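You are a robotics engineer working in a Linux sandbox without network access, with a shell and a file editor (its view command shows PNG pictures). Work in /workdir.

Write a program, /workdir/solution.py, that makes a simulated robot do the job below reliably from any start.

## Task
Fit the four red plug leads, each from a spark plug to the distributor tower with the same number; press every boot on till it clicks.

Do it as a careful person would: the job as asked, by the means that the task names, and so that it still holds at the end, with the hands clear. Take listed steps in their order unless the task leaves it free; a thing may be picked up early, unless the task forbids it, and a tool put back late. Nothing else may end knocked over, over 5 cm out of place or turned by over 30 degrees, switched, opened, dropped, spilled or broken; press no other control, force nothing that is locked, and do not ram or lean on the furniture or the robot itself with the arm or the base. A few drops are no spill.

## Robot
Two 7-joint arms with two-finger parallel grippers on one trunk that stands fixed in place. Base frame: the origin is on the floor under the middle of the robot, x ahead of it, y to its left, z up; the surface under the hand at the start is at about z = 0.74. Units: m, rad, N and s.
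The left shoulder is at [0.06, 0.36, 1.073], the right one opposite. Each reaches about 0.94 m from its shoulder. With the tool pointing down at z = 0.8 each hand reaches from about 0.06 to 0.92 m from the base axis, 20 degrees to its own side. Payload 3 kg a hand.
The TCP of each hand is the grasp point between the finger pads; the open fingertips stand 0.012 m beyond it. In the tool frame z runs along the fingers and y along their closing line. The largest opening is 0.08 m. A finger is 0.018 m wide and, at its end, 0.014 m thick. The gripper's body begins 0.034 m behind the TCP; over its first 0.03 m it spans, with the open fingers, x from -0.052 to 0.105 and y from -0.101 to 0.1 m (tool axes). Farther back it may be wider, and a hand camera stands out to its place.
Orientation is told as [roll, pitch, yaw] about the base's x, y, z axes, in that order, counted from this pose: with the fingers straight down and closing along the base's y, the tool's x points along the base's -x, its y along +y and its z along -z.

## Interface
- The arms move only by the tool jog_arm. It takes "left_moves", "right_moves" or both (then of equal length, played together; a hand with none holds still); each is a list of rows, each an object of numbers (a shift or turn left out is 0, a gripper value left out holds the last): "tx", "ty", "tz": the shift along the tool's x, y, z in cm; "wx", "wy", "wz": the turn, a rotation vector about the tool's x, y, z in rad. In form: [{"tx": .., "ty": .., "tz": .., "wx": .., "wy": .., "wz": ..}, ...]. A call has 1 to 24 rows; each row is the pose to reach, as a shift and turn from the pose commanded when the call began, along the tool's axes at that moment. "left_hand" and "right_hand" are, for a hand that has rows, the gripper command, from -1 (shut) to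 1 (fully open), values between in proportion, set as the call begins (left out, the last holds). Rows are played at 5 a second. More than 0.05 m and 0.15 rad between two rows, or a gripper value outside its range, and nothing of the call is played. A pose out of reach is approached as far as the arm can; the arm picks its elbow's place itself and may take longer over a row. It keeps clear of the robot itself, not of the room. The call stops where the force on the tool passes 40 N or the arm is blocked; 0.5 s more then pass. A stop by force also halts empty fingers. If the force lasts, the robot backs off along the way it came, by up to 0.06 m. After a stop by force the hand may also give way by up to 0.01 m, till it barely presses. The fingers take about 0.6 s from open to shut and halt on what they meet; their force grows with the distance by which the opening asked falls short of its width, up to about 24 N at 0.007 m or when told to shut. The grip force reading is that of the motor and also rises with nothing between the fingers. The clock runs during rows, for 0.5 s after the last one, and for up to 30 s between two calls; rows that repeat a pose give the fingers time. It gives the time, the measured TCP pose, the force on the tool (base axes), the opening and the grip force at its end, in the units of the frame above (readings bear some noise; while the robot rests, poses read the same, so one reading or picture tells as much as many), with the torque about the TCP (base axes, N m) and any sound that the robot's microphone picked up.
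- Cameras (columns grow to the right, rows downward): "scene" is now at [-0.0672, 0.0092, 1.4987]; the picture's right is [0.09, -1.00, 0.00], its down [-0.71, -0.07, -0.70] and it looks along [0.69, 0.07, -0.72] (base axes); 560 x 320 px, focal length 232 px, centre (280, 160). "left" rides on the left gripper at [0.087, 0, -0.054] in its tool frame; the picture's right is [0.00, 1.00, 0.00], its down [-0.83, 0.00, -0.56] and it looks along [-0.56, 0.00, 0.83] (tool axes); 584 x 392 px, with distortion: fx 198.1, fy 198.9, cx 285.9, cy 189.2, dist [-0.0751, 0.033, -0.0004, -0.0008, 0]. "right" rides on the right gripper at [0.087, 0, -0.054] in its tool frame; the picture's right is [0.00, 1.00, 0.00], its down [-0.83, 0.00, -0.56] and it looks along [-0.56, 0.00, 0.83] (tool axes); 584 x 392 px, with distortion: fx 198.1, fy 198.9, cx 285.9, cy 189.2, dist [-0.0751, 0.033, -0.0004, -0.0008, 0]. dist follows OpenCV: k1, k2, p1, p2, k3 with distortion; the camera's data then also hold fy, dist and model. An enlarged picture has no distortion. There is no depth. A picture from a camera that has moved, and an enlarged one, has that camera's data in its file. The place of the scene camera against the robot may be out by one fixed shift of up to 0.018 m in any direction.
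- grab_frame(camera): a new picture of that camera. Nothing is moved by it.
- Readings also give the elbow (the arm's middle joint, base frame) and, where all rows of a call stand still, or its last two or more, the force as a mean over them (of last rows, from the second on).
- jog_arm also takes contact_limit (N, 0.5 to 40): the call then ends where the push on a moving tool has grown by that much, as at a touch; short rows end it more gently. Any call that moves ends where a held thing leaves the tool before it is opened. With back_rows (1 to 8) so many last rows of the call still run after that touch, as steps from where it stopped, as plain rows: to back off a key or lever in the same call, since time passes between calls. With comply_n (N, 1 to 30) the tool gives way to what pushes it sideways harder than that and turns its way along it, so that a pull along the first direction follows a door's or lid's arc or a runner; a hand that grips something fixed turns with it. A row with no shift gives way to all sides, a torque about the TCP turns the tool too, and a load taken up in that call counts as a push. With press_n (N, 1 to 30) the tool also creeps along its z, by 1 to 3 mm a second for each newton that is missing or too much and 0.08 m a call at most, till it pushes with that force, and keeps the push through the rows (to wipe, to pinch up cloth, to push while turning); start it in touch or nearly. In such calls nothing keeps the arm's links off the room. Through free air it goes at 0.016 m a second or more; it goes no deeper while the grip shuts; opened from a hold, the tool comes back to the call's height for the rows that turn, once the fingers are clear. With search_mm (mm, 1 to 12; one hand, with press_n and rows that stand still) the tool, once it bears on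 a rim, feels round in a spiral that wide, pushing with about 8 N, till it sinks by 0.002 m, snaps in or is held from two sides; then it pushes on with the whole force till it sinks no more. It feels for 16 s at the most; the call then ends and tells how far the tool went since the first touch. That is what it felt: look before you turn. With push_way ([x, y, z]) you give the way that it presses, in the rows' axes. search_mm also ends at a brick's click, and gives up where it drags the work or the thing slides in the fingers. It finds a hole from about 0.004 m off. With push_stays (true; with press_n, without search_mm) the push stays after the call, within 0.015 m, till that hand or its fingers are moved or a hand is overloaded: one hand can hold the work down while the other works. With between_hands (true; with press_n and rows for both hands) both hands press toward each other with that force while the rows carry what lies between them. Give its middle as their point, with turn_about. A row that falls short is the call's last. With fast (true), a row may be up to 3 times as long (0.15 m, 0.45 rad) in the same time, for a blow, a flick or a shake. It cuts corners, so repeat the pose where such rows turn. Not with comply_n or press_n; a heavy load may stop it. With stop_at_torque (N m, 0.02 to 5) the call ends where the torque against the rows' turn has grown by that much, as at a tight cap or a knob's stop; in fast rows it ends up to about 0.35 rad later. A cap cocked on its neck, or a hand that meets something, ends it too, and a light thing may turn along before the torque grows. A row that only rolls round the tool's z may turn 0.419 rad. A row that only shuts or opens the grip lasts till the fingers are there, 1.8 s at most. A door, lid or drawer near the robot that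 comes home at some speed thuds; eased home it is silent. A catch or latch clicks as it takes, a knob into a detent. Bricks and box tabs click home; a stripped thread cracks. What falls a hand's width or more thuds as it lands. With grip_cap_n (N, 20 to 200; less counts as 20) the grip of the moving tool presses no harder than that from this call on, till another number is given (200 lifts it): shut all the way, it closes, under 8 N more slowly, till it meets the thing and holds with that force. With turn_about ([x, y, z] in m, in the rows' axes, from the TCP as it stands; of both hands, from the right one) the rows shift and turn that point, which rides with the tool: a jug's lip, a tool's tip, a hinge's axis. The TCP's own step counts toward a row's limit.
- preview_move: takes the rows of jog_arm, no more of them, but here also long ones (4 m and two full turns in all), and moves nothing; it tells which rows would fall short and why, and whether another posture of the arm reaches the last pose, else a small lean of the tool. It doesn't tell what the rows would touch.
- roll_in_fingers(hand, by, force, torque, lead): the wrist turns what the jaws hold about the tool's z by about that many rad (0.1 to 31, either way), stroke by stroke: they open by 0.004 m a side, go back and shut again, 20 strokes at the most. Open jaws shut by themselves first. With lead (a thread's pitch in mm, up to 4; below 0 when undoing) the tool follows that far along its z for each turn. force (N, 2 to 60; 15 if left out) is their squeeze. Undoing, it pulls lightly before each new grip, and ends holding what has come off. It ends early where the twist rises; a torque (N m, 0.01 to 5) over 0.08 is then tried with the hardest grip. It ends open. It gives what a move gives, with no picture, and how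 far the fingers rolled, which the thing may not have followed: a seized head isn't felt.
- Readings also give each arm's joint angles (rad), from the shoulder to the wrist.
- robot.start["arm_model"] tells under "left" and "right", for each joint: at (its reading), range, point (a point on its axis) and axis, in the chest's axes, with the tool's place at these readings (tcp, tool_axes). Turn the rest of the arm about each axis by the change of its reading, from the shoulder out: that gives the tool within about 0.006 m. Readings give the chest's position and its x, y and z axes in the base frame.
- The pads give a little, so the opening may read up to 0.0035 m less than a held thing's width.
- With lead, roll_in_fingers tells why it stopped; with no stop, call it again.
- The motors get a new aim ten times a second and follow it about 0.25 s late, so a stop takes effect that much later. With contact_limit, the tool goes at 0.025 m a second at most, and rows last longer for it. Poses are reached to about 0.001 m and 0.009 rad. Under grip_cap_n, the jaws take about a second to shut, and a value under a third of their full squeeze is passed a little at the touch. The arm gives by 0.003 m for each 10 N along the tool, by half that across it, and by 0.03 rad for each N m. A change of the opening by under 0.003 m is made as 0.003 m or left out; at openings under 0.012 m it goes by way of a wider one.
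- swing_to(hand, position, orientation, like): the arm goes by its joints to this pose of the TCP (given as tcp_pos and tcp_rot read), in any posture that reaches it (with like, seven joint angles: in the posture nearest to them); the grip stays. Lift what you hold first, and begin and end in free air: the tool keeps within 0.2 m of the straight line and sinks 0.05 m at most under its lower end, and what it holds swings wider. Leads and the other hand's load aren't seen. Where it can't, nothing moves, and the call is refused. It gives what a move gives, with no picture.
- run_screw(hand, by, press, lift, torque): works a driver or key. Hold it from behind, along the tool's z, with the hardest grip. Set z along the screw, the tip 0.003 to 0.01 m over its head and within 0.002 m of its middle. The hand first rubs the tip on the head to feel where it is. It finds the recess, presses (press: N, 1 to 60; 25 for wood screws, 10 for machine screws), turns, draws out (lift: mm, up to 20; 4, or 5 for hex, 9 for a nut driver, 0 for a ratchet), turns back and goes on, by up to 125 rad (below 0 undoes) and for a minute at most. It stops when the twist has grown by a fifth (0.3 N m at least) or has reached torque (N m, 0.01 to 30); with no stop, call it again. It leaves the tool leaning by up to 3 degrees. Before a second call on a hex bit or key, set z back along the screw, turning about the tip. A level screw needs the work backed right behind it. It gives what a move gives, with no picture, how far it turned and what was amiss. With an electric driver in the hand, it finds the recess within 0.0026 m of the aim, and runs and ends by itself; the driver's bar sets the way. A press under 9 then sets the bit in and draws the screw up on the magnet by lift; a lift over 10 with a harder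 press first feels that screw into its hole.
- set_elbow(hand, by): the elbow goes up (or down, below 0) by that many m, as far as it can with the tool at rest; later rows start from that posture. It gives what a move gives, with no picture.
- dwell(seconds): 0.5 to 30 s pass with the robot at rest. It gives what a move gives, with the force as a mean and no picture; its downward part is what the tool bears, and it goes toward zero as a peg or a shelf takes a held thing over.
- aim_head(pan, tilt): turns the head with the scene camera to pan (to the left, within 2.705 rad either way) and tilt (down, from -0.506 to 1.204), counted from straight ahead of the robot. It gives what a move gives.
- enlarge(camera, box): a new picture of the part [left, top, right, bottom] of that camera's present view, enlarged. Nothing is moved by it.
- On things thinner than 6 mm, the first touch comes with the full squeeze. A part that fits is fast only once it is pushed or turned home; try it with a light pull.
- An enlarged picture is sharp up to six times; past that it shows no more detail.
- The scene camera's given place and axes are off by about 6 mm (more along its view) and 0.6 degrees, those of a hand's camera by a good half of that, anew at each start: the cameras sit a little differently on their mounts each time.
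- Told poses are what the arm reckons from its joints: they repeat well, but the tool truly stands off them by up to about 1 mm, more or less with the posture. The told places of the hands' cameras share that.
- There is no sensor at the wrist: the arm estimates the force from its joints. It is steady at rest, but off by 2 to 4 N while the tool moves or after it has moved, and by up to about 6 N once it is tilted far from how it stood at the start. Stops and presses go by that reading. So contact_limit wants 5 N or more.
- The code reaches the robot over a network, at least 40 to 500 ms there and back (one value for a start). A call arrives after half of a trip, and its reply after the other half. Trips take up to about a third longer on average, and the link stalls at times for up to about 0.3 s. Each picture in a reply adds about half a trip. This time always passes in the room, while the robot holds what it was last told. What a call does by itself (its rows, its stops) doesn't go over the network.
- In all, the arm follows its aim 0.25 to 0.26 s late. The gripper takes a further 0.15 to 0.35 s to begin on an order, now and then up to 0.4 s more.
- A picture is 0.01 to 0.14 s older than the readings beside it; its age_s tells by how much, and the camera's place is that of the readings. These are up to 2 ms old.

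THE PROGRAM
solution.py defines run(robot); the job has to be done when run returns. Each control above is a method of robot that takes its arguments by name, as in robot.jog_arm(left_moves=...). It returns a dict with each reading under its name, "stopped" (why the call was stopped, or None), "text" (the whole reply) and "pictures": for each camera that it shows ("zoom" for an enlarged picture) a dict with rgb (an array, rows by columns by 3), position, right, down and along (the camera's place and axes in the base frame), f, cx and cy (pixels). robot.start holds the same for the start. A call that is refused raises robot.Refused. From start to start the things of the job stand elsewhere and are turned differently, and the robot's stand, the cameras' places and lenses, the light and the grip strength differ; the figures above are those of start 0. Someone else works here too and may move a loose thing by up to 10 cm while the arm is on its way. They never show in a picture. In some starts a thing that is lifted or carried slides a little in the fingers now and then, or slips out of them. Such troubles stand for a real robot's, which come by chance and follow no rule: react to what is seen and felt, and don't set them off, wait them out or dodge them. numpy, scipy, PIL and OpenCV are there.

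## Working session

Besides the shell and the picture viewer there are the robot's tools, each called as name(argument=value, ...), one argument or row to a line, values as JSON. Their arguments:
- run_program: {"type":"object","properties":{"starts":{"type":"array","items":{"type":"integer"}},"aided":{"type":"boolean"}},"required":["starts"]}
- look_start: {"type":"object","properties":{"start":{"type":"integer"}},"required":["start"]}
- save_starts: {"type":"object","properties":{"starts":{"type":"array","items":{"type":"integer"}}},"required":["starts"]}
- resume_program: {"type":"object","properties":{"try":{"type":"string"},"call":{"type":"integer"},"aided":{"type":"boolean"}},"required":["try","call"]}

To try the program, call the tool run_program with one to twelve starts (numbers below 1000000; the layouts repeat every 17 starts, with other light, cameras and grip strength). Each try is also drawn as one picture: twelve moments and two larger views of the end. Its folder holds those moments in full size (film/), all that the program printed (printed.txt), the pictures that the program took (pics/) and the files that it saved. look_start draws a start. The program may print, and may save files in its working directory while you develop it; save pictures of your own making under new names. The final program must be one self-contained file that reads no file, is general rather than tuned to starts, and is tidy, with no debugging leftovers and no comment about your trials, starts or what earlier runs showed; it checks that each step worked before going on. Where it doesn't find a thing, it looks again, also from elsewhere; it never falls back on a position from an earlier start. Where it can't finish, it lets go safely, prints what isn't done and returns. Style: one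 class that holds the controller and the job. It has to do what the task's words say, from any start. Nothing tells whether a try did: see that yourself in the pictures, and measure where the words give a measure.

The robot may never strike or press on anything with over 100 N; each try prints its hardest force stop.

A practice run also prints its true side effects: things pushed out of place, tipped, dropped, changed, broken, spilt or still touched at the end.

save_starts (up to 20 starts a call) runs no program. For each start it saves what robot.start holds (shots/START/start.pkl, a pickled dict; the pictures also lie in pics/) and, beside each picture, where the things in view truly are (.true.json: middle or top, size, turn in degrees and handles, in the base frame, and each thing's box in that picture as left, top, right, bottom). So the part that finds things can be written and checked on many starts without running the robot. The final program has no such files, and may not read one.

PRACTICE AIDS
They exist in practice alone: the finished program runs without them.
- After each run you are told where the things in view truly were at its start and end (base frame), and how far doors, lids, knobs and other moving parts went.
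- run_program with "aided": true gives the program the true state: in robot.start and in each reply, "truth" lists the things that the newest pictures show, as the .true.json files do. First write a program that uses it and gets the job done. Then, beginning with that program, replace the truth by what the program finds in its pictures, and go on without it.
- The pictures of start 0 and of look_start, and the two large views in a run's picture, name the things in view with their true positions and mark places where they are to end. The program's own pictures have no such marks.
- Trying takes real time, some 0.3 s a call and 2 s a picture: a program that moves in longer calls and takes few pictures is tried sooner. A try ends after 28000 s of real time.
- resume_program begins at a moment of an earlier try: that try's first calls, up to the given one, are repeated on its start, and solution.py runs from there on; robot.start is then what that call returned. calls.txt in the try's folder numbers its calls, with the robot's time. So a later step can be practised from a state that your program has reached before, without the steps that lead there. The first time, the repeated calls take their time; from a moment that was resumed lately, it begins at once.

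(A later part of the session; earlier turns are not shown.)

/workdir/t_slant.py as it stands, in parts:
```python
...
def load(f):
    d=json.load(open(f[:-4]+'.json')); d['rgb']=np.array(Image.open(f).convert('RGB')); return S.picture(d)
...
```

```bash
cd /workdir && sed -n 36,560p solution.py
```

```text
LANDING_REACH = 0.78                            # from the holding arm's shoulder to the spot

# The engine, from the middle of the labels on the distributor cap; x points toward the plugs.
CAP_HEIGHT = 0.0935
CAP_TOP = BENCH + CAP_HEIGHT
CAP_LABEL, PLUG_LABEL = 0.0132, 0.022
CORNERS = np.array([[1, 1], [1, -1], [-1, 1], [-1, -1]])
CAP_CELLS = 0.0075 * CORNERS
TOWERS = np.column_stack([0.023 * CORNERS, np.full(4, 0.0264)])
PLUGS = np.array([[0.102, y, 0.0192] for y in (0.114, 0.038, -0.038, -0.114)])
POSTS = np.vstack([PLUGS, TOWERS])
LABEL_CONTRAST = 0.12
PLUG_LABELS = PLUGS + [-0.008, 0.024, -0.0367]
# The cylinder head with its board, top edge and valve cover, as round bars along y (x, half length, z, radius).
HEAD_BARS = ((0.059, 0.19, -0.0875, 0.006), (0.09, 0.145, -0.08, 0.015), (0.09, 0.145, -0.055, 0.015),
             (0.079, 0.156, -0.0215, 0.004), (0.09, 0.145, -0.0325, 0.015), (0.11, 0.145, -0.0325, 0.015),
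             (0.13, 0.145, -0.0325, 0.015), (0.16, 0.145, -0.02, 0.015), (0.16, 0.145, -0.001, 0.015),
             (0.18, 0.145, -0.001, 0.015))
SEAT_DEPTH = 0.02                               # a seated boot's mouth lies this far under the tip

# The numbers 1 to 4 as 9 rows of 6 ink shades.
GLYPHS = ("003850 049950 014950 003950 003950 003950 003950 003950 002950",
          "069960 397794 593395 131494 001880 007820 069200 299542 499994",
          "069860 397793 241494 002891 002891 120494 592394 496793 169950",
          "007991 029992 058792 085592 192592 491692 697995 355895 000581")

# The gripper without its fingers, as boxes (least and greatest corner) in the tool's frame.
HAND_BOXES = np.array([[[-0.02, -0.103, -0.05], [0.022, 0.103, -0.035]],
                       [[-0.022, -0.103, -0.104], [0.032, 0.103, -0.05]],
                       [[-0.052, -0.017, -0.085], [-0.02, 0.017, -0.047]],
                       [[0.072, -0.013, -0.083], [0.105, 0.013, -0.061]],
                       [[0.078, -0.013, -0.061], [0.096, 0.013, -0.05]],
                       [[0.028, -0.008, -0.1], [0.08, 0.008, -0.07]],
                       [[-0.055, -0.055, -0.3], [0.055, 0.055, -0.104]]])
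FINGER_BOXES = np.array([[[-0.009, 0, -0.004], [0.009, 0.014, 0.012]],
                         [[-0.01, 0, -0.02], [0.01, 0.02, -0.004]],
                         [[-0.011, 0, -0.035], [0.011, 0.026, -0.02]]])


# ---------------------------------------------------------------- geometry

def unit(v):
    v = np.asarray(v, float)
    return v / np.linalg.norm(v, axis=-1, keepdims=True)


def turn(rotvec):
    return Rotation.from_rotvec(rotvec).as_matrix()


def level(degrees):
    """The level direction at this bearing from the base's x axis."""
    a = np.radians(degrees)
    return np.stack([np.cos(a), np.sin(a), np.zeros_like(a)], -1)


def bearing(v):
    return np.degrees(np.arctan2(v[1], v[0]))


def wrap(degrees):
    return (degrees + 180) % 360 - 180


def slanted(heading, dip):
    """The direction with this bearing that points down by dip (degrees)."""
    d = np.radians(np.asarray(dip, float))[..., None]
    return level(heading) * np.cos(d) - UP * np.sin(d)


def dip_of(v):
    return np.degrees(np.arcsin(np.clip(-v[2], -1, 1)))


def across(v, axis):
    """The unit part of v that is square to axis."""
    return unit(v - axis * np.sum(v * axis, -1, keepdims=True))


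def tool_frame(out, side, lean):
    """Tool axes that hold a boot whose mouth faces `out`, from `side`, leaning toward its cable."""
    side = across(side, out)
    s, c = np.sin(np.radians(lean)), np.cos(np.radians(lean))
    x, z = c * out + s * side, s * out - c * side
    return np.column_stack([x, np.cross(z, x), z])


def plain_hold(lean):
    """A boot in the fingers, in the tool's frame, with the fingertips level with its underside."""
    s, c = np.sin(np.radians(lean)), np.cos(np.radians(lean))
    rise = 0.012 * c + 0.009 * abs(s) + 0.0018 - BOOT_RADIUS
    out = np.array([c, 0, s])
    return Item(mouth=GRIP_STATION * out - rise * np.array([s, 0, -c]), out=out, share=1.0)


def lean_of(hold):
    return np.degrees(np.arctan2(hold.out[2], hold.out[0]))


def fit_to_press(hold):
    return hold.share > 0.5 and 26 < lean_of(hold) < 58 and 0.014 < hold.mouth @ hold.out < 0.036


def righted(hold):
    """The hold after a boot that has turned in the fingers is turned back."""
    back = turn([0, np.radians(min(0, lean_of(hold) - LEAN + 3)), 0])
    return Item(mouth=back @ hold.mouth, out=back @ hold.out)


def holding_pose(hold, mouth, out, side):
    """The tool's pose at which a boot held like this has the given mouth and direction."""
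    axes = tool_frame(out, side, lean_of(hold))
    return mouth - axes @ hold.mouth, axes


def catching_pose(mouth, outward):
    """The tool's pose over a boot that stands on its rim with its cord rising in this direction."""
    return holding_pose(plain_hold(LEAN), mouth, slanted(bearing(-outward), 50), UP)


def shifted(pose, by):
    return pose[0] + by, pose[1]


def balls(start, end, radius, step=0.006):
    """A chain of balls (x, y, z, radius) from one point to another."""
    points = np.linspace(start, end, 2 + int(np.linalg.norm(end - start) / step))
    return np.column_stack([points, np.broadcast_to(radius, len(points))])


def boot_balls(boot):
    return balls(boot.mouth - 0.007 * boot.out, boot.mouth - 0.039 * boot.out, BOOT_RADIUS)


def arch(plug, tower):
    """The room that a fitted cord may take up between two post tips, as balls."""
    part = np.linspace(0, 1, 40)[:, None]
    height = 0.135 * np.sqrt(4 * part * (1 - part))
    spine = plug + (tower - plug) * part ** 2 * (3 - 2 * part) + (0.028 + height) * UP
    return np.hstack([spine, CORD_RADIUS + 0.2 * height])


def clearance(pose, opening, obstacles):
    """The least gap between the hand and a list of balls."""
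    finger = FINGER_BOXES + [0, opening / 2, 0]
    boxes = np.concatenate([HAND_BOXES, finger, finger * [1, -1, 1]])
    near = obstacles[np.linalg.norm(obstacles[:, :3] - pose[0], axis=1) < 0.35]
    local = (near[:, :3] - pose[0]) @ pose[1]
    beyond = np.abs(local[:, None] - boxes.mean(1)) - np.ptp(boxes, axis=1) / 2
    distance = np.linalg.norm(np.maximum(beyond, 0), axis=-1) + np.minimum(beyond.max(-1), 0)
    return np.min(distance - near[:, 3:], initial=1.0)


# ---------------------------------------------------------------- pictures

def picture(data):
    rgb = np.asarray(data["rgb"], np.float32)
    axes = Rotation.from_matrix(np.column_stack([data["right"], data["down"], data["along"]])).as_matrix()
    return Item(rgb=rgb, smooth=cv2.GaussianBlur(rgb, (0, 0), 0.8), origin=np.array(data["position"]),
                axes=axes, f=data["f"], centre=np.array([data["cx"], data["cy"]]))


def project(pic, points):
    local = (points - pic.origin) @ pic.axes
    return pic.centre + pic.f * local[..., :2] / np.maximum(local[..., 2:], 1e-3)


def cast(pic, pixels, height):
    """Where the rays through these pixels meet the level plane at this height."""
    local = (pixels - pic.centre) / pic.f
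    rays = np.concatenate([local, np.ones_like(local[..., :1])], -1) @ pic.axes.T
    return pic.origin + rays * ((height - pic.origin[2]) / np.minimum(rays[..., 2], -1e-3))[..., None]


def corrected(pic, error):
    """The picture with its camera shifted and turned by a mounting error (camera axes)."""
    return Item(**{**vars(pic), "origin": pic.origin + pic.axes @ error[:3], "axes": pic.axes @ turn(error[3:])})


def in_view(pic, pixels, margin=2):
    return np.all((pixels > margin) & (pixels < np.array(pic.rgb.shape[1::-1]) - margin), -1)


def sample(image, pixels):
    flat = pixels.reshape(-1, 2).astype(np.float32) - 0.5
    grid = np.concatenate([flat, np.zeros((-len(flat) % 512, 2), np.float32)]).reshape(-1, 512, 2)
    values = cv2.remap(image, grid, None, cv2.INTER_LINEAR, borderMode=cv2.BORDER_REPLICATE)
    return values.reshape((-1,) + image.shape[2:])[:len(flat)].reshape(pixels.shape[:-1] + image.shape[2:])


def plan_grid(centre, heading, half, step):
    """A level grid of points as seen from the robot: rows run toward it, columns to its right."""
    a, b = (np.arange(-round(h / step), round(h / step) + 1) * step for h in np.broadcast_to(half, 2))
    return centre - a[:, None, None] * level(heading) - b[None, :, None] * level(heading + 90)


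def redness(rgb):
    return (rgb[..., 0] - rgb[..., 1:].max(-1)) / (rgb[..., 0] + rgb[..., 1:].max(-1) + 12)


def ramp(values, low, high):
    return np.clip((values - low) / (high - low), 0, 1).astype(np.float32)


def peak(score):
    """Row and column of the greatest value, to a fraction of a cell."""
    i, j = np.unravel_index(np.argmax(score[1:-1, 1:-1]), np.subtract(score.shape, 2))
    near = score[i:i + 3, j:j + 3]
    shift = [np.clip(0.5 * (a - c) / min(a - 2 * b + c, -1e-9), -1, 1) for a, b, c in (near[:, 1], near[1])]
    return i + 1 + shift[0], j + 1 + shift[1]


def solve(residual, x, spread, start=None, soft=np.inf, rounds=4):
    """Gauss-Newton that keeps x within about `spread` of `start` and discounts residuals over `soft`."""
    start = x if start is None else start
    for _ in range(rounds):
        r = residual(x)
        slope = np.stack([(residual(x + 1e-3 * e) - r) / 1e-3 for e in np.diag(spread)], 1)
        weighted = slope.T / (1 + (r / soft) ** 2)
        x = x - spread * np.linalg.solve(weighted @ slope + np.eye(len(x)), weighted @ r + (x - start) / spread)
    return x


# ---------------------------------------------------------------- labels

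def find_caps(pic):
    """The three likeliest places of the distributor cap: a red disc with a pale middle."""
    grid = plan_grid(np.array([0.65, 0, CAP_TOP]), 0, (0.35, 0.5), 0.002)
    pixels = project(pic, grid)
    red = ramp(redness(sample(pic.smooth, pixels)), 0.15, 0.3) * in_view(pic, pixels)
    radius = np.linalg.norm(plan_grid(np.zeros(3), 0, 0.04, 0.002), axis=-1)
    ring, middle = (radius > 0.022) & (radius < 0.04), radius < 0.012
    score = cv2.filter2D(red, -1, ring / ring.sum() - 0.7 * middle / middle.sum())
    places = []
    for _ in range(3):
        places.append(grid.reshape(-1, 3)[score.argmax()])
        score[np.linalg.norm(grid - places[-1], axis=-1) < 0.05] = -1
    return places


def find_label(pic, guess, heading, size, cells, reach):
    """Middle and contrast of a block of white squares (`cells`: their offsets) near the guess."""
    step = 0.0004
    half = np.abs(cells).max() + size / 2 + 0.002
    offsets = plan_grid(np.zeros(3), 0, half, step)[..., None, :2] - cells
    rim = np.abs(offsets).max(-1).min(-1) - size / 2
    inner, outer = ramp(-np.abs(rim + 0.0007), -0.0007, 0), ramp(-np.abs(rim - 0.0007), -0.0007, 0)
    grid = plan_grid(guess, heading, half + reach, step)
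    pixels = project(pic, grid)
    white = np.log(sample(pic.rgb, pixels)[..., 1] + 40)
    score = cv2.matchTemplate(white, inner / inner.sum() - outer / outer.sum(), cv2.TM_CCORR)
    i, j = np.subtract(peak(score), (len(score) - 1) / 2) * step
    middle = guess - i * level(heading) - j * level(heading + 90)
    return middle, score.max() * in_view(pic, project(pic, plan_grid(middle, heading, half, half))).all()


def find_labels(pic, guess, heading, heights, reach):
    """The cap's label block and the four plug labels: their pixels, and their contrasts."""
    cap, contrast = max((find_label(pic, cast(pic, project(pic, guess), guess[2] + height), heading,
                                    CAP_LABEL, CAP_CELLS, reach) for height in heights), key=lambda found: found[1])
    found = [(cap, contrast)] + [find_label(pic, cap + turn(np.radians(heading) * UP) @ offset, heading,
                                            PLUG_LABEL, np.zeros((1, 2)), 0.009) for offset in PLUG_LABELS]
    return project(pic, np.array([place for place, _ in found])), np.array([contrast for _, contrast in found])


def read_digit(pic, middle, heading, size):
    """How well a label's ink matches each of the numbers 1 to 4."""
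    grey = sample(pic.rgb, project(pic, plan_grid(middle, heading, 0.44 * size, size / 60)))[..., 1]
    ink = ramp(-grey, -0.65 * np.percentile(grey, 80), -0.4 * np.percentile(grey, 80))
    rows, columns = np.nonzero(ink > 0.5)
    if len(rows) < 20:
        return np.zeros(4)
    mid, wide = (columns.min() + columns.max() + 1) / 2, 0.3 * (np.ptp(rows) + 1)
    ink = np.pad(ink[rows.min():rows.max() + 1], ((0, 0), (20, 20)))[:, round(mid - wide) + 20:round(mid + wide) + 20]
    seen = cv2.resize(ink, (6, 9), interpolation=cv2.INTER_AREA).ravel()
    return np.array([np.corrcoef(seen, [int(c) for c in glyph if c != " "])[0, 1] for glyph in GLYPHS])


# ---------------------------------------------------------------- round things

def outline(pic, end, axis, shape):
    """Points, tangents and inner points along the outline of a turned shape that runs from `end` along `axis`."""
    s = np.concatenate([np.linspace(a, b, round((b - a) / 0.001)) for a, b in shape.spans])
    radius = np.interp(s, *shape.profile.T)
    slope = (np.interp(s + 1e-5, *shape.profile.T) - radius) / 1e-5
    eye = pic.origin - end
    height = eye @ axis
    near = across(eye, axis)
    side = np.cross(axis, near)
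    angle = np.arccos(np.clip((radius + slope * (height - s)) / (eye @ near), -0.95, 0.95))
    angle, s, radius, slope = np.r_[angle, -angle], np.tile(s, 2), np.tile(radius, 2), np.tile(slope, 2)
    spokes = np.cos(angle)[:, None] * near + np.sin(angle)[:, None] * side
    inner = end + s[:, None] * axis
    points, tangents = inner + radius[:, None] * spokes, axis + slope[:, None] * spokes
    rim = np.linspace(-1, 1, 13)[:, None] + (np.pi if height < 0 else 0)
    return (np.vstack([points, end + radius[0] * (np.cos(rim) * near + np.sin(rim) * side)]),
            np.vstack([tangents, np.cos(rim) * side - np.sin(rim) * near]),
            np.vstack([inner, np.tile(end + 0.02 * axis, (len(rim), 1))]))


def find_edges(pic, points, tangents, inner, reach):
    """The edge of a dark thing beside each outline point: its pixel, normal (m a pixel) and weight."""
    pixels = project(pic, points)
    along = unit(project(pic, points + 1e-4 * tangents) - pixels)
    normal = along[:, ::-1] * [1, -1]
    normal *= np.sign(np.sum(normal * (pixels - project(pic, inner)), 1) + 1e-9)[:, None]
    scale = pic.f / np.median((points - pic.origin) @ pic.axes[:, 2])
    span = max(reach * scale, 2.0)
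    offsets = np.arange(-round(2 * span) - 5, round(2 * span) + 3) / 2
    spots = (pixels[:, None, None] + offsets[:, None, None] * normal[:, None, None]
             + np.array([-1.5, 0, 1.5])[:, None] * along[:, None, None])
    colours = sample(pic.smooth, spots).mean(2)
    inside, outside, offsets = colours[:, 3:-4, 0], colours[:, 7:, 0], offsets[5:-2]
    rise = outside - inside
    strength = rise / (inside + outside + 150) * ramp(-redness(colours[:, :-7]), -0.35, -0.2)
    best = np.arange(len(pixels)), np.argmax(strength * (1 - 0.5 * (offsets / span) ** 2), 1)
    share = np.maximum(rise - 0.5 * rise[best][:, None], 1e-9) * (np.abs(offsets - offsets[best[1], None]) <= 2.5)
    shift = share @ offsets / share.sum(1)
    return pixels + shift[:, None] * normal, normal / scale, ramp(strength[best], 0.01, 0.05) * in_view(pic, pixels, 4)


def fit_shape(pics, place, spread, shape, reaches):
    """Moves a turned shape onto its edges in the pictures.

    place(x) gives its end and axis for parameters x that start at zero; a second picture may see
    it a little shifted. Returns x and the share of the outline that lies on an edge.
    """
    spread = np.r_[spread, [0.001] * 3]
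    x = zero = np.zeros(len(spread))

    def points(pic, x):
        end, axis = place(x)
        return outline(pic, end if pic is pics[0] else end + x[-3:], axis, shape)

    def residual(x):
        return np.concatenate([np.sum((project(pic, points(pic, x)[0]) - found) * normal, 1) * weight
                               / max(reach / 3, 0.0003, 0.6 * np.linalg.norm(normal[0]))
                               for pic, (found, normal, weight) in zip(pics, edges)])

    for reach in reaches:
        edges = [find_edges(pic, *points(pic, x), reach) for pic in pics]
        x = solve(residual, x, spread, zero, soft=1.0, rounds=3)
    strong = np.concatenate([weight for _, _, weight in edges]) > 0.5
    return x, np.mean(strong & (np.abs(residual(x)) < 1.2))


def refine_resting(pics, boot, height, tilt, reach):
    """Fits a boot to its outline; its mouth may leave its floor by about `height`, its dip change by about `tilt`."""
    def place(x):
        out = slanted(bearing(boot.out) + x[3], dip_of(boot.out) + x[4])
        mouth = boot.mouth + x[:3] + GRIP_STATION * (out - boot.out)
        mouth[2] = boot.floor + BOOT_RADIUS * np.hypot(*out[:2]) + x[2]
        return mouth, -out

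    reaches = reach, 0.7 * reach, 0.0015, 0.001, 0.0007
    x, share = fit_shape(pics, place, (0.005, 0.005, height, 15, tilt), BOOT, reaches)
    mouth, axis = place(x)
    return Item(mouth=mouth, out=-axis, floor=boot.floor, share=share)


def laid_flat(boot, skew=0):
    """The boot with its middle where it is, but flat on the bench and turned by skew (degrees)."""
    out, middle = level(bearing(boot.out) + skew), boot.mouth - GRIP_STATION * boot.out
    return Item(**{**vars(boot), "mouth": np.r_[middle[:2], BENCH + BOOT_RADIUS] + GRIP_STATION * out, "out": out})


def refine_held(pic, hold, slide):
    """Fits the boot between the fingers to its outline in a picture given in the tool's frame."""
    def place(x):
        out = turn([0, x[3], x[4]]) @ hold.out
        return hold.mouth + x[:3] + slide * hold.out + GRIP_STATION * (out - hold.out), -out

    reaches = 0.003, 0.002, 0.001, 0.0007, 0.0005
    x, share = fit_shape([pic], place, (0.003, 0.001, 0.003, 0.12, 0.01), HELD_BOOT, reaches)
    mouth, axis = place(x)
    return Item(mouth=mouth, out=-axis, share=share)


def spot_boots(pic, headings, dips, wanted, floor=BENCH):
    """Boots that lie on a floor or rest their mouth on it: dark, with a red cord behind them."""
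    red = ramp(redness(pic.smooth), 0.2, 0.4)
    light = np.log(pic.smooth.max(-1) + 15)
    size = BOOT_RADIUS * pic.f / np.linalg.norm(cast(pic, np.array(red.shape[::-1]) / 2, BENCH) - pic.origin)
    step = max(1, int(size / 3))
    window = np.ones((2 * int(0.7 * size) + 1,) * 2)
    beside_dark = light - cv2.erode(light + red, window) > 0.25
    joints = np.argwhere(((red > 0.5) & beside_dark)[::step, ::step])[:, ::-1] * step + 0.5
    joints = joints[wanted(cast(pic, joints, BENCH + 0.015))]
    if not len(joints):
        return []
    guesses = []
    for dip in dips:
        lift = BOOT_RADIUS * np.cos(np.radians(dip)) + BOOT_LENGTH * np.sin(np.radians(dip))
        out = slanted(headings, dip)
        rear = cast(pic, joints, floor + lift)[:, None] + 0.001 * out
        mouth = rear + BOOT_LENGTH * out
        score = boot_likeness(pic, light, red, mouth, rear)
        guesses += [(score[i, j], mouth[i, j], out[j]) for i, j in enumerate(score.argmax(1))]
    boots = []
    for score, mouth, out in sorted(guesses, key=lambda g: -g[0]):
        if score < 0.5:
            break
        spine = project(pic, np.linspace(mouth, mouth - BOOT_LENGTH * out, 9))
        if all(np.linalg.norm(spine[4] - b.spine, axis=1).min() > 1.1 * size for b in boots):
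            boots.append(Item(mouth=mouth, out=out, floor=floor, spine=spine))
    return boots


def boot_likeness(pic, light, red, mouth, rear):
    """0 to 1: how much the picture looks like a boot between these ends."""
    a, b = project(pic, mouth), project(pic, rear)
    radius = BOOT_RADIUS * pic.f / ((mouth + rear) / 2 - pic.origin).dot(pic.axes[:, 2])[..., None]
    facing = np.abs(np.sum(unit(mouth - rear) * unit(mouth - pic.origin), -1, keepdims=True))
    ahead = unit(a - b) * radius
    side = ahead[..., ::-1] * [1, -1]
    inside, outside = [], []
    for part, wide in ((0.08, 1), (0.3, 1), (0.5, 1), (0.7, 1), (0.9, 0.7)):
        for sign in (-1, 1):
            inside.append(a + part * (b - a) + sign * (wide - 0.4) * side)
            outside.append(a + part * (b - a) + sign * (wide + 0.4) * side)
    for sign in (-0.5, 0, 0.5):
        inside.append(a + (facing - 0.4) * ahead + sign * side)
        outside.append(a + (facing + 0.4) * ahead + sign * side)
    inside, outside = np.array(inside), np.array(outside)
    body = sample(light, inside)
    edge = ramp(sample(light, outside) - np.maximum(body, np.median(body, 0)), 0.1, 0.55) * (1 - sample(red, inside))
    cord = sample(red, np.array([b - k * ahead for k in (0.4, 0.9, 1.5)])).mean(0)
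    thin = 1 - sample(red, np.array([b - ahead + side, b - ahead - side])).min(0)
    return (0.7 * edge[:10].mean(0) + 0.3 * edge[10:].mean(0)) * (0.3 + 0.7 * cord * thin)


# ---------------------------------------------------------------- the job

class LeadFitter:
    """Finds the engine, then takes each lead with both hands and presses its boots on.

    Posts 0 to 3 are the spark plugs and 4 to 7 the towers.
    """

    def __init__(self, robot):
        self.robot, self.now = robot, robot.start
        self.mounts = {camera: picture(data) for camera, data in robot.start["pictures"].items()}
        for hand in HANDS:
            place, axes = self.pose(hand)
            mount = self.mounts[hand]
            mount.origin, mount.axes = (mount.origin - place) @ axes, axes.T @ mount.axes
        self.errors = {camera: np.zeros(6) for camera in self.mounts}
        self.joint_ranges = {hand: np.array(robot.start["arm_model"][hand]["range"]) for hand in HANDS}
        self.centre, self.heading = np.array([0.65, 0, CAP_TOP]), 0.0
        self.pairs = {}                         # number: (plug, tower)
        self.holds = {}                         # hand: the boot that it holds, in the tool's frame
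        self.seated = {}                        # post: the hand and the tool's pose that fitted it
        self.missed = []                        # places where a grasp or a landing came to nothing
        self.popped = False                     # a fitted boot was heard to come off
        self.setbacks = 0                       # steps in a row that did not go through

    # ------------------------------------------------------------ moving

    def pose(self, hand):
        turned = Rotation.from_euler("xyz", self.now[hand + "_tcp_rot"]).as_matrix()
        return np.array(self.now[hand + "_tcp_pos"]), turned @ TOOL_DOWN

    def has_boot(self, hand):
        return 0.015 < self.now[hand + "_gripper_width"] < 0.0215

    def has_lost_boot(self, hand):
        """The fingers have shut on nothing or on the cord."""
        return self.now[hand + "_gripper_width"] < 0.009

    def rows(self, paths):
        """One list of poses for each hand, as the robot takes them."""
        moves = {}
        for hand, poses in paths.items():
            start, axes = self.pose(hand)
            steps = [np.r_[100 * (place - start) @ axes, Rotation.from_matrix(axes.T @ goal).as_rotvec()]
                     for place, goal in poses]
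            moves[hand + "_moves"] = [dict(zip(("tx", "ty", "tz", "wx", "wy", "wz"), step.tolist())) for step in steps]
        return moves

    def jog(self, paths, openings=None, **options):
        grips = {hand + "_hand": opening / 0.04 - 1 for hand, opening in (openings or {}).items()}
        self.now = self.robot.jog_arm(**self.rows(paths), **grips, **options)
        self.popped |= self.heard("pop")

    def heard(self, sound):
        return any("heard" in line and sound in line for line in self.now["text"].splitlines())

    def can_reach(self, paths):
        return "fall short" not in self.robot.preview_move(**self.rows(paths))["text"]

    def move(self, paths, pace=0.04, openings=None, **options):
        """Takes the hands through their waypoints together, and tells whether they arrived."""
        rows = {hand: [self.pose(hand)] for hand in paths}
        for goals in zip(*paths.values()):
            legs = [(row, *row[-1], place - row[-1][0], Rotation.from_matrix(axes @ row[-1][1].T).as_rotvec())
                    for row, (place, axes) in zip(rows.values(), goals)]
            count = 1 + int(max(max(np.linalg.norm(shift) / pace, np.linalg.norm(swing) / min(4 * pace, 0.13))
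                                for *_, shift, swing in legs))
            for row, place, axes, shift, swing in legs:
                row += [(place + part * shift, turn(part * swing) @ axes) for part in np.arange(1, count + 1) / count]
        for first in range(1, len(row), 24):
            batch = {hand: poses[first:first + 24] for hand, poses in rows.items()}
            self.jog(batch, openings, **options)
            if self.now["stopped"] or not all(self.is_at(hand, poses[-1], 0.02) for hand, poses in batch.items()):
                return False
        return True

    def is_at(self, hand, pose, within):
        place, axes = self.pose(hand)
        return max(np.linalg.norm(place - pose[0]), Rotation.from_matrix(axes.T @ pose[1]).magnitude() / 5) < within

    def travel(self, paths, **options):
        """A move through free air, which has to arrive with all that the hands hold."""
        starts = {hand: [self.pose(hand)] for hand in paths}
        arrived = self.move(paths, **options)
        if any(map(self.has_lost_boot, self.holds)):
            raise RuntimeError("a boot has slipped from the fingers")
        if self.now["stopped"]:
            raise RuntimeError(self.now["stopped"])
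        if not arrived:
            self.move(starts, pace=0.025)
            for hand in paths:
                self.relax(hand)
            raise RuntimeError("a pose is out of reach")
```

```bash
cd /workdir && cat > /tmp/lab.py <<'E'
import json, numpy as np, cv2
from PIL import Image, ImageDraw
D={176:(.661,.080),177:(.661,.030),178:(.711,-.020),179:(.661,-.070),180:(.661,.030),181:(.711,-.120),182:(.711,-.020),183:(.711,-.020),184:(.661,-.070),185:(.661,.030),186:(.711,-.020),187:(.661,.030)}
import glob
tiles=[]
for s,(dx,dy) in D.items():
    best=None
    for j in sorted(glob.glob(f'runs/045_start{s}/pics/0[01]*_zoom.json'))[:4]:
        d=json.load(open(j)); im=np.array(Image.open(j[:-5]+'.png').convert('RGB'))
        R=np.column_stack([d['right'],d['down'],d['along']]); o=np.array(d['position'])
        xs=dx+np.linspace(.125,-.04,165); ys=dy+np.linspace(.165,-.135,300)
        X,Y=np.meshgrid(xs,ys,indexing='ij'); Z=np.where(X>dx+.05,.816,.8335)
        L=(np.stack([X,Y,Z],-1)-o)@R
        u=d['cx']+d['f']*L[...,0]/L[...,2]; v=d['cy']+d['f']*L[...,1]/L[...,2]
        ins=((u>0)&(u<im.shape[1])&(v>0)&(v<im.shape[0])).mean()
        res=d['f']/L[...,2].mean()
        sc=res*(ins>.9)
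        if best is None or sc>best[0]:
            best=(sc,cv2.remap(im,cv2.resize(u.astype('f4'),None,fx=1.6,fy=1.6),cv2.resize(v.astype('f4'),None,fx=1.6,fy=1.6),cv2.INTER_CUBIC))
    t=Image.fromarray(best[1]); ImageDraw.Draw(t).text((4,250),str(s),fill='yellow'); tiles.append(np.array(t))
Image.fromarray(np.vstack([np.hstack(tiles[i:i+3]) for i in range(0,12,3)])).save('/workdir/v/labels045.png')
E
python3 /tmp/lab.py
```

```text
(no output)
```

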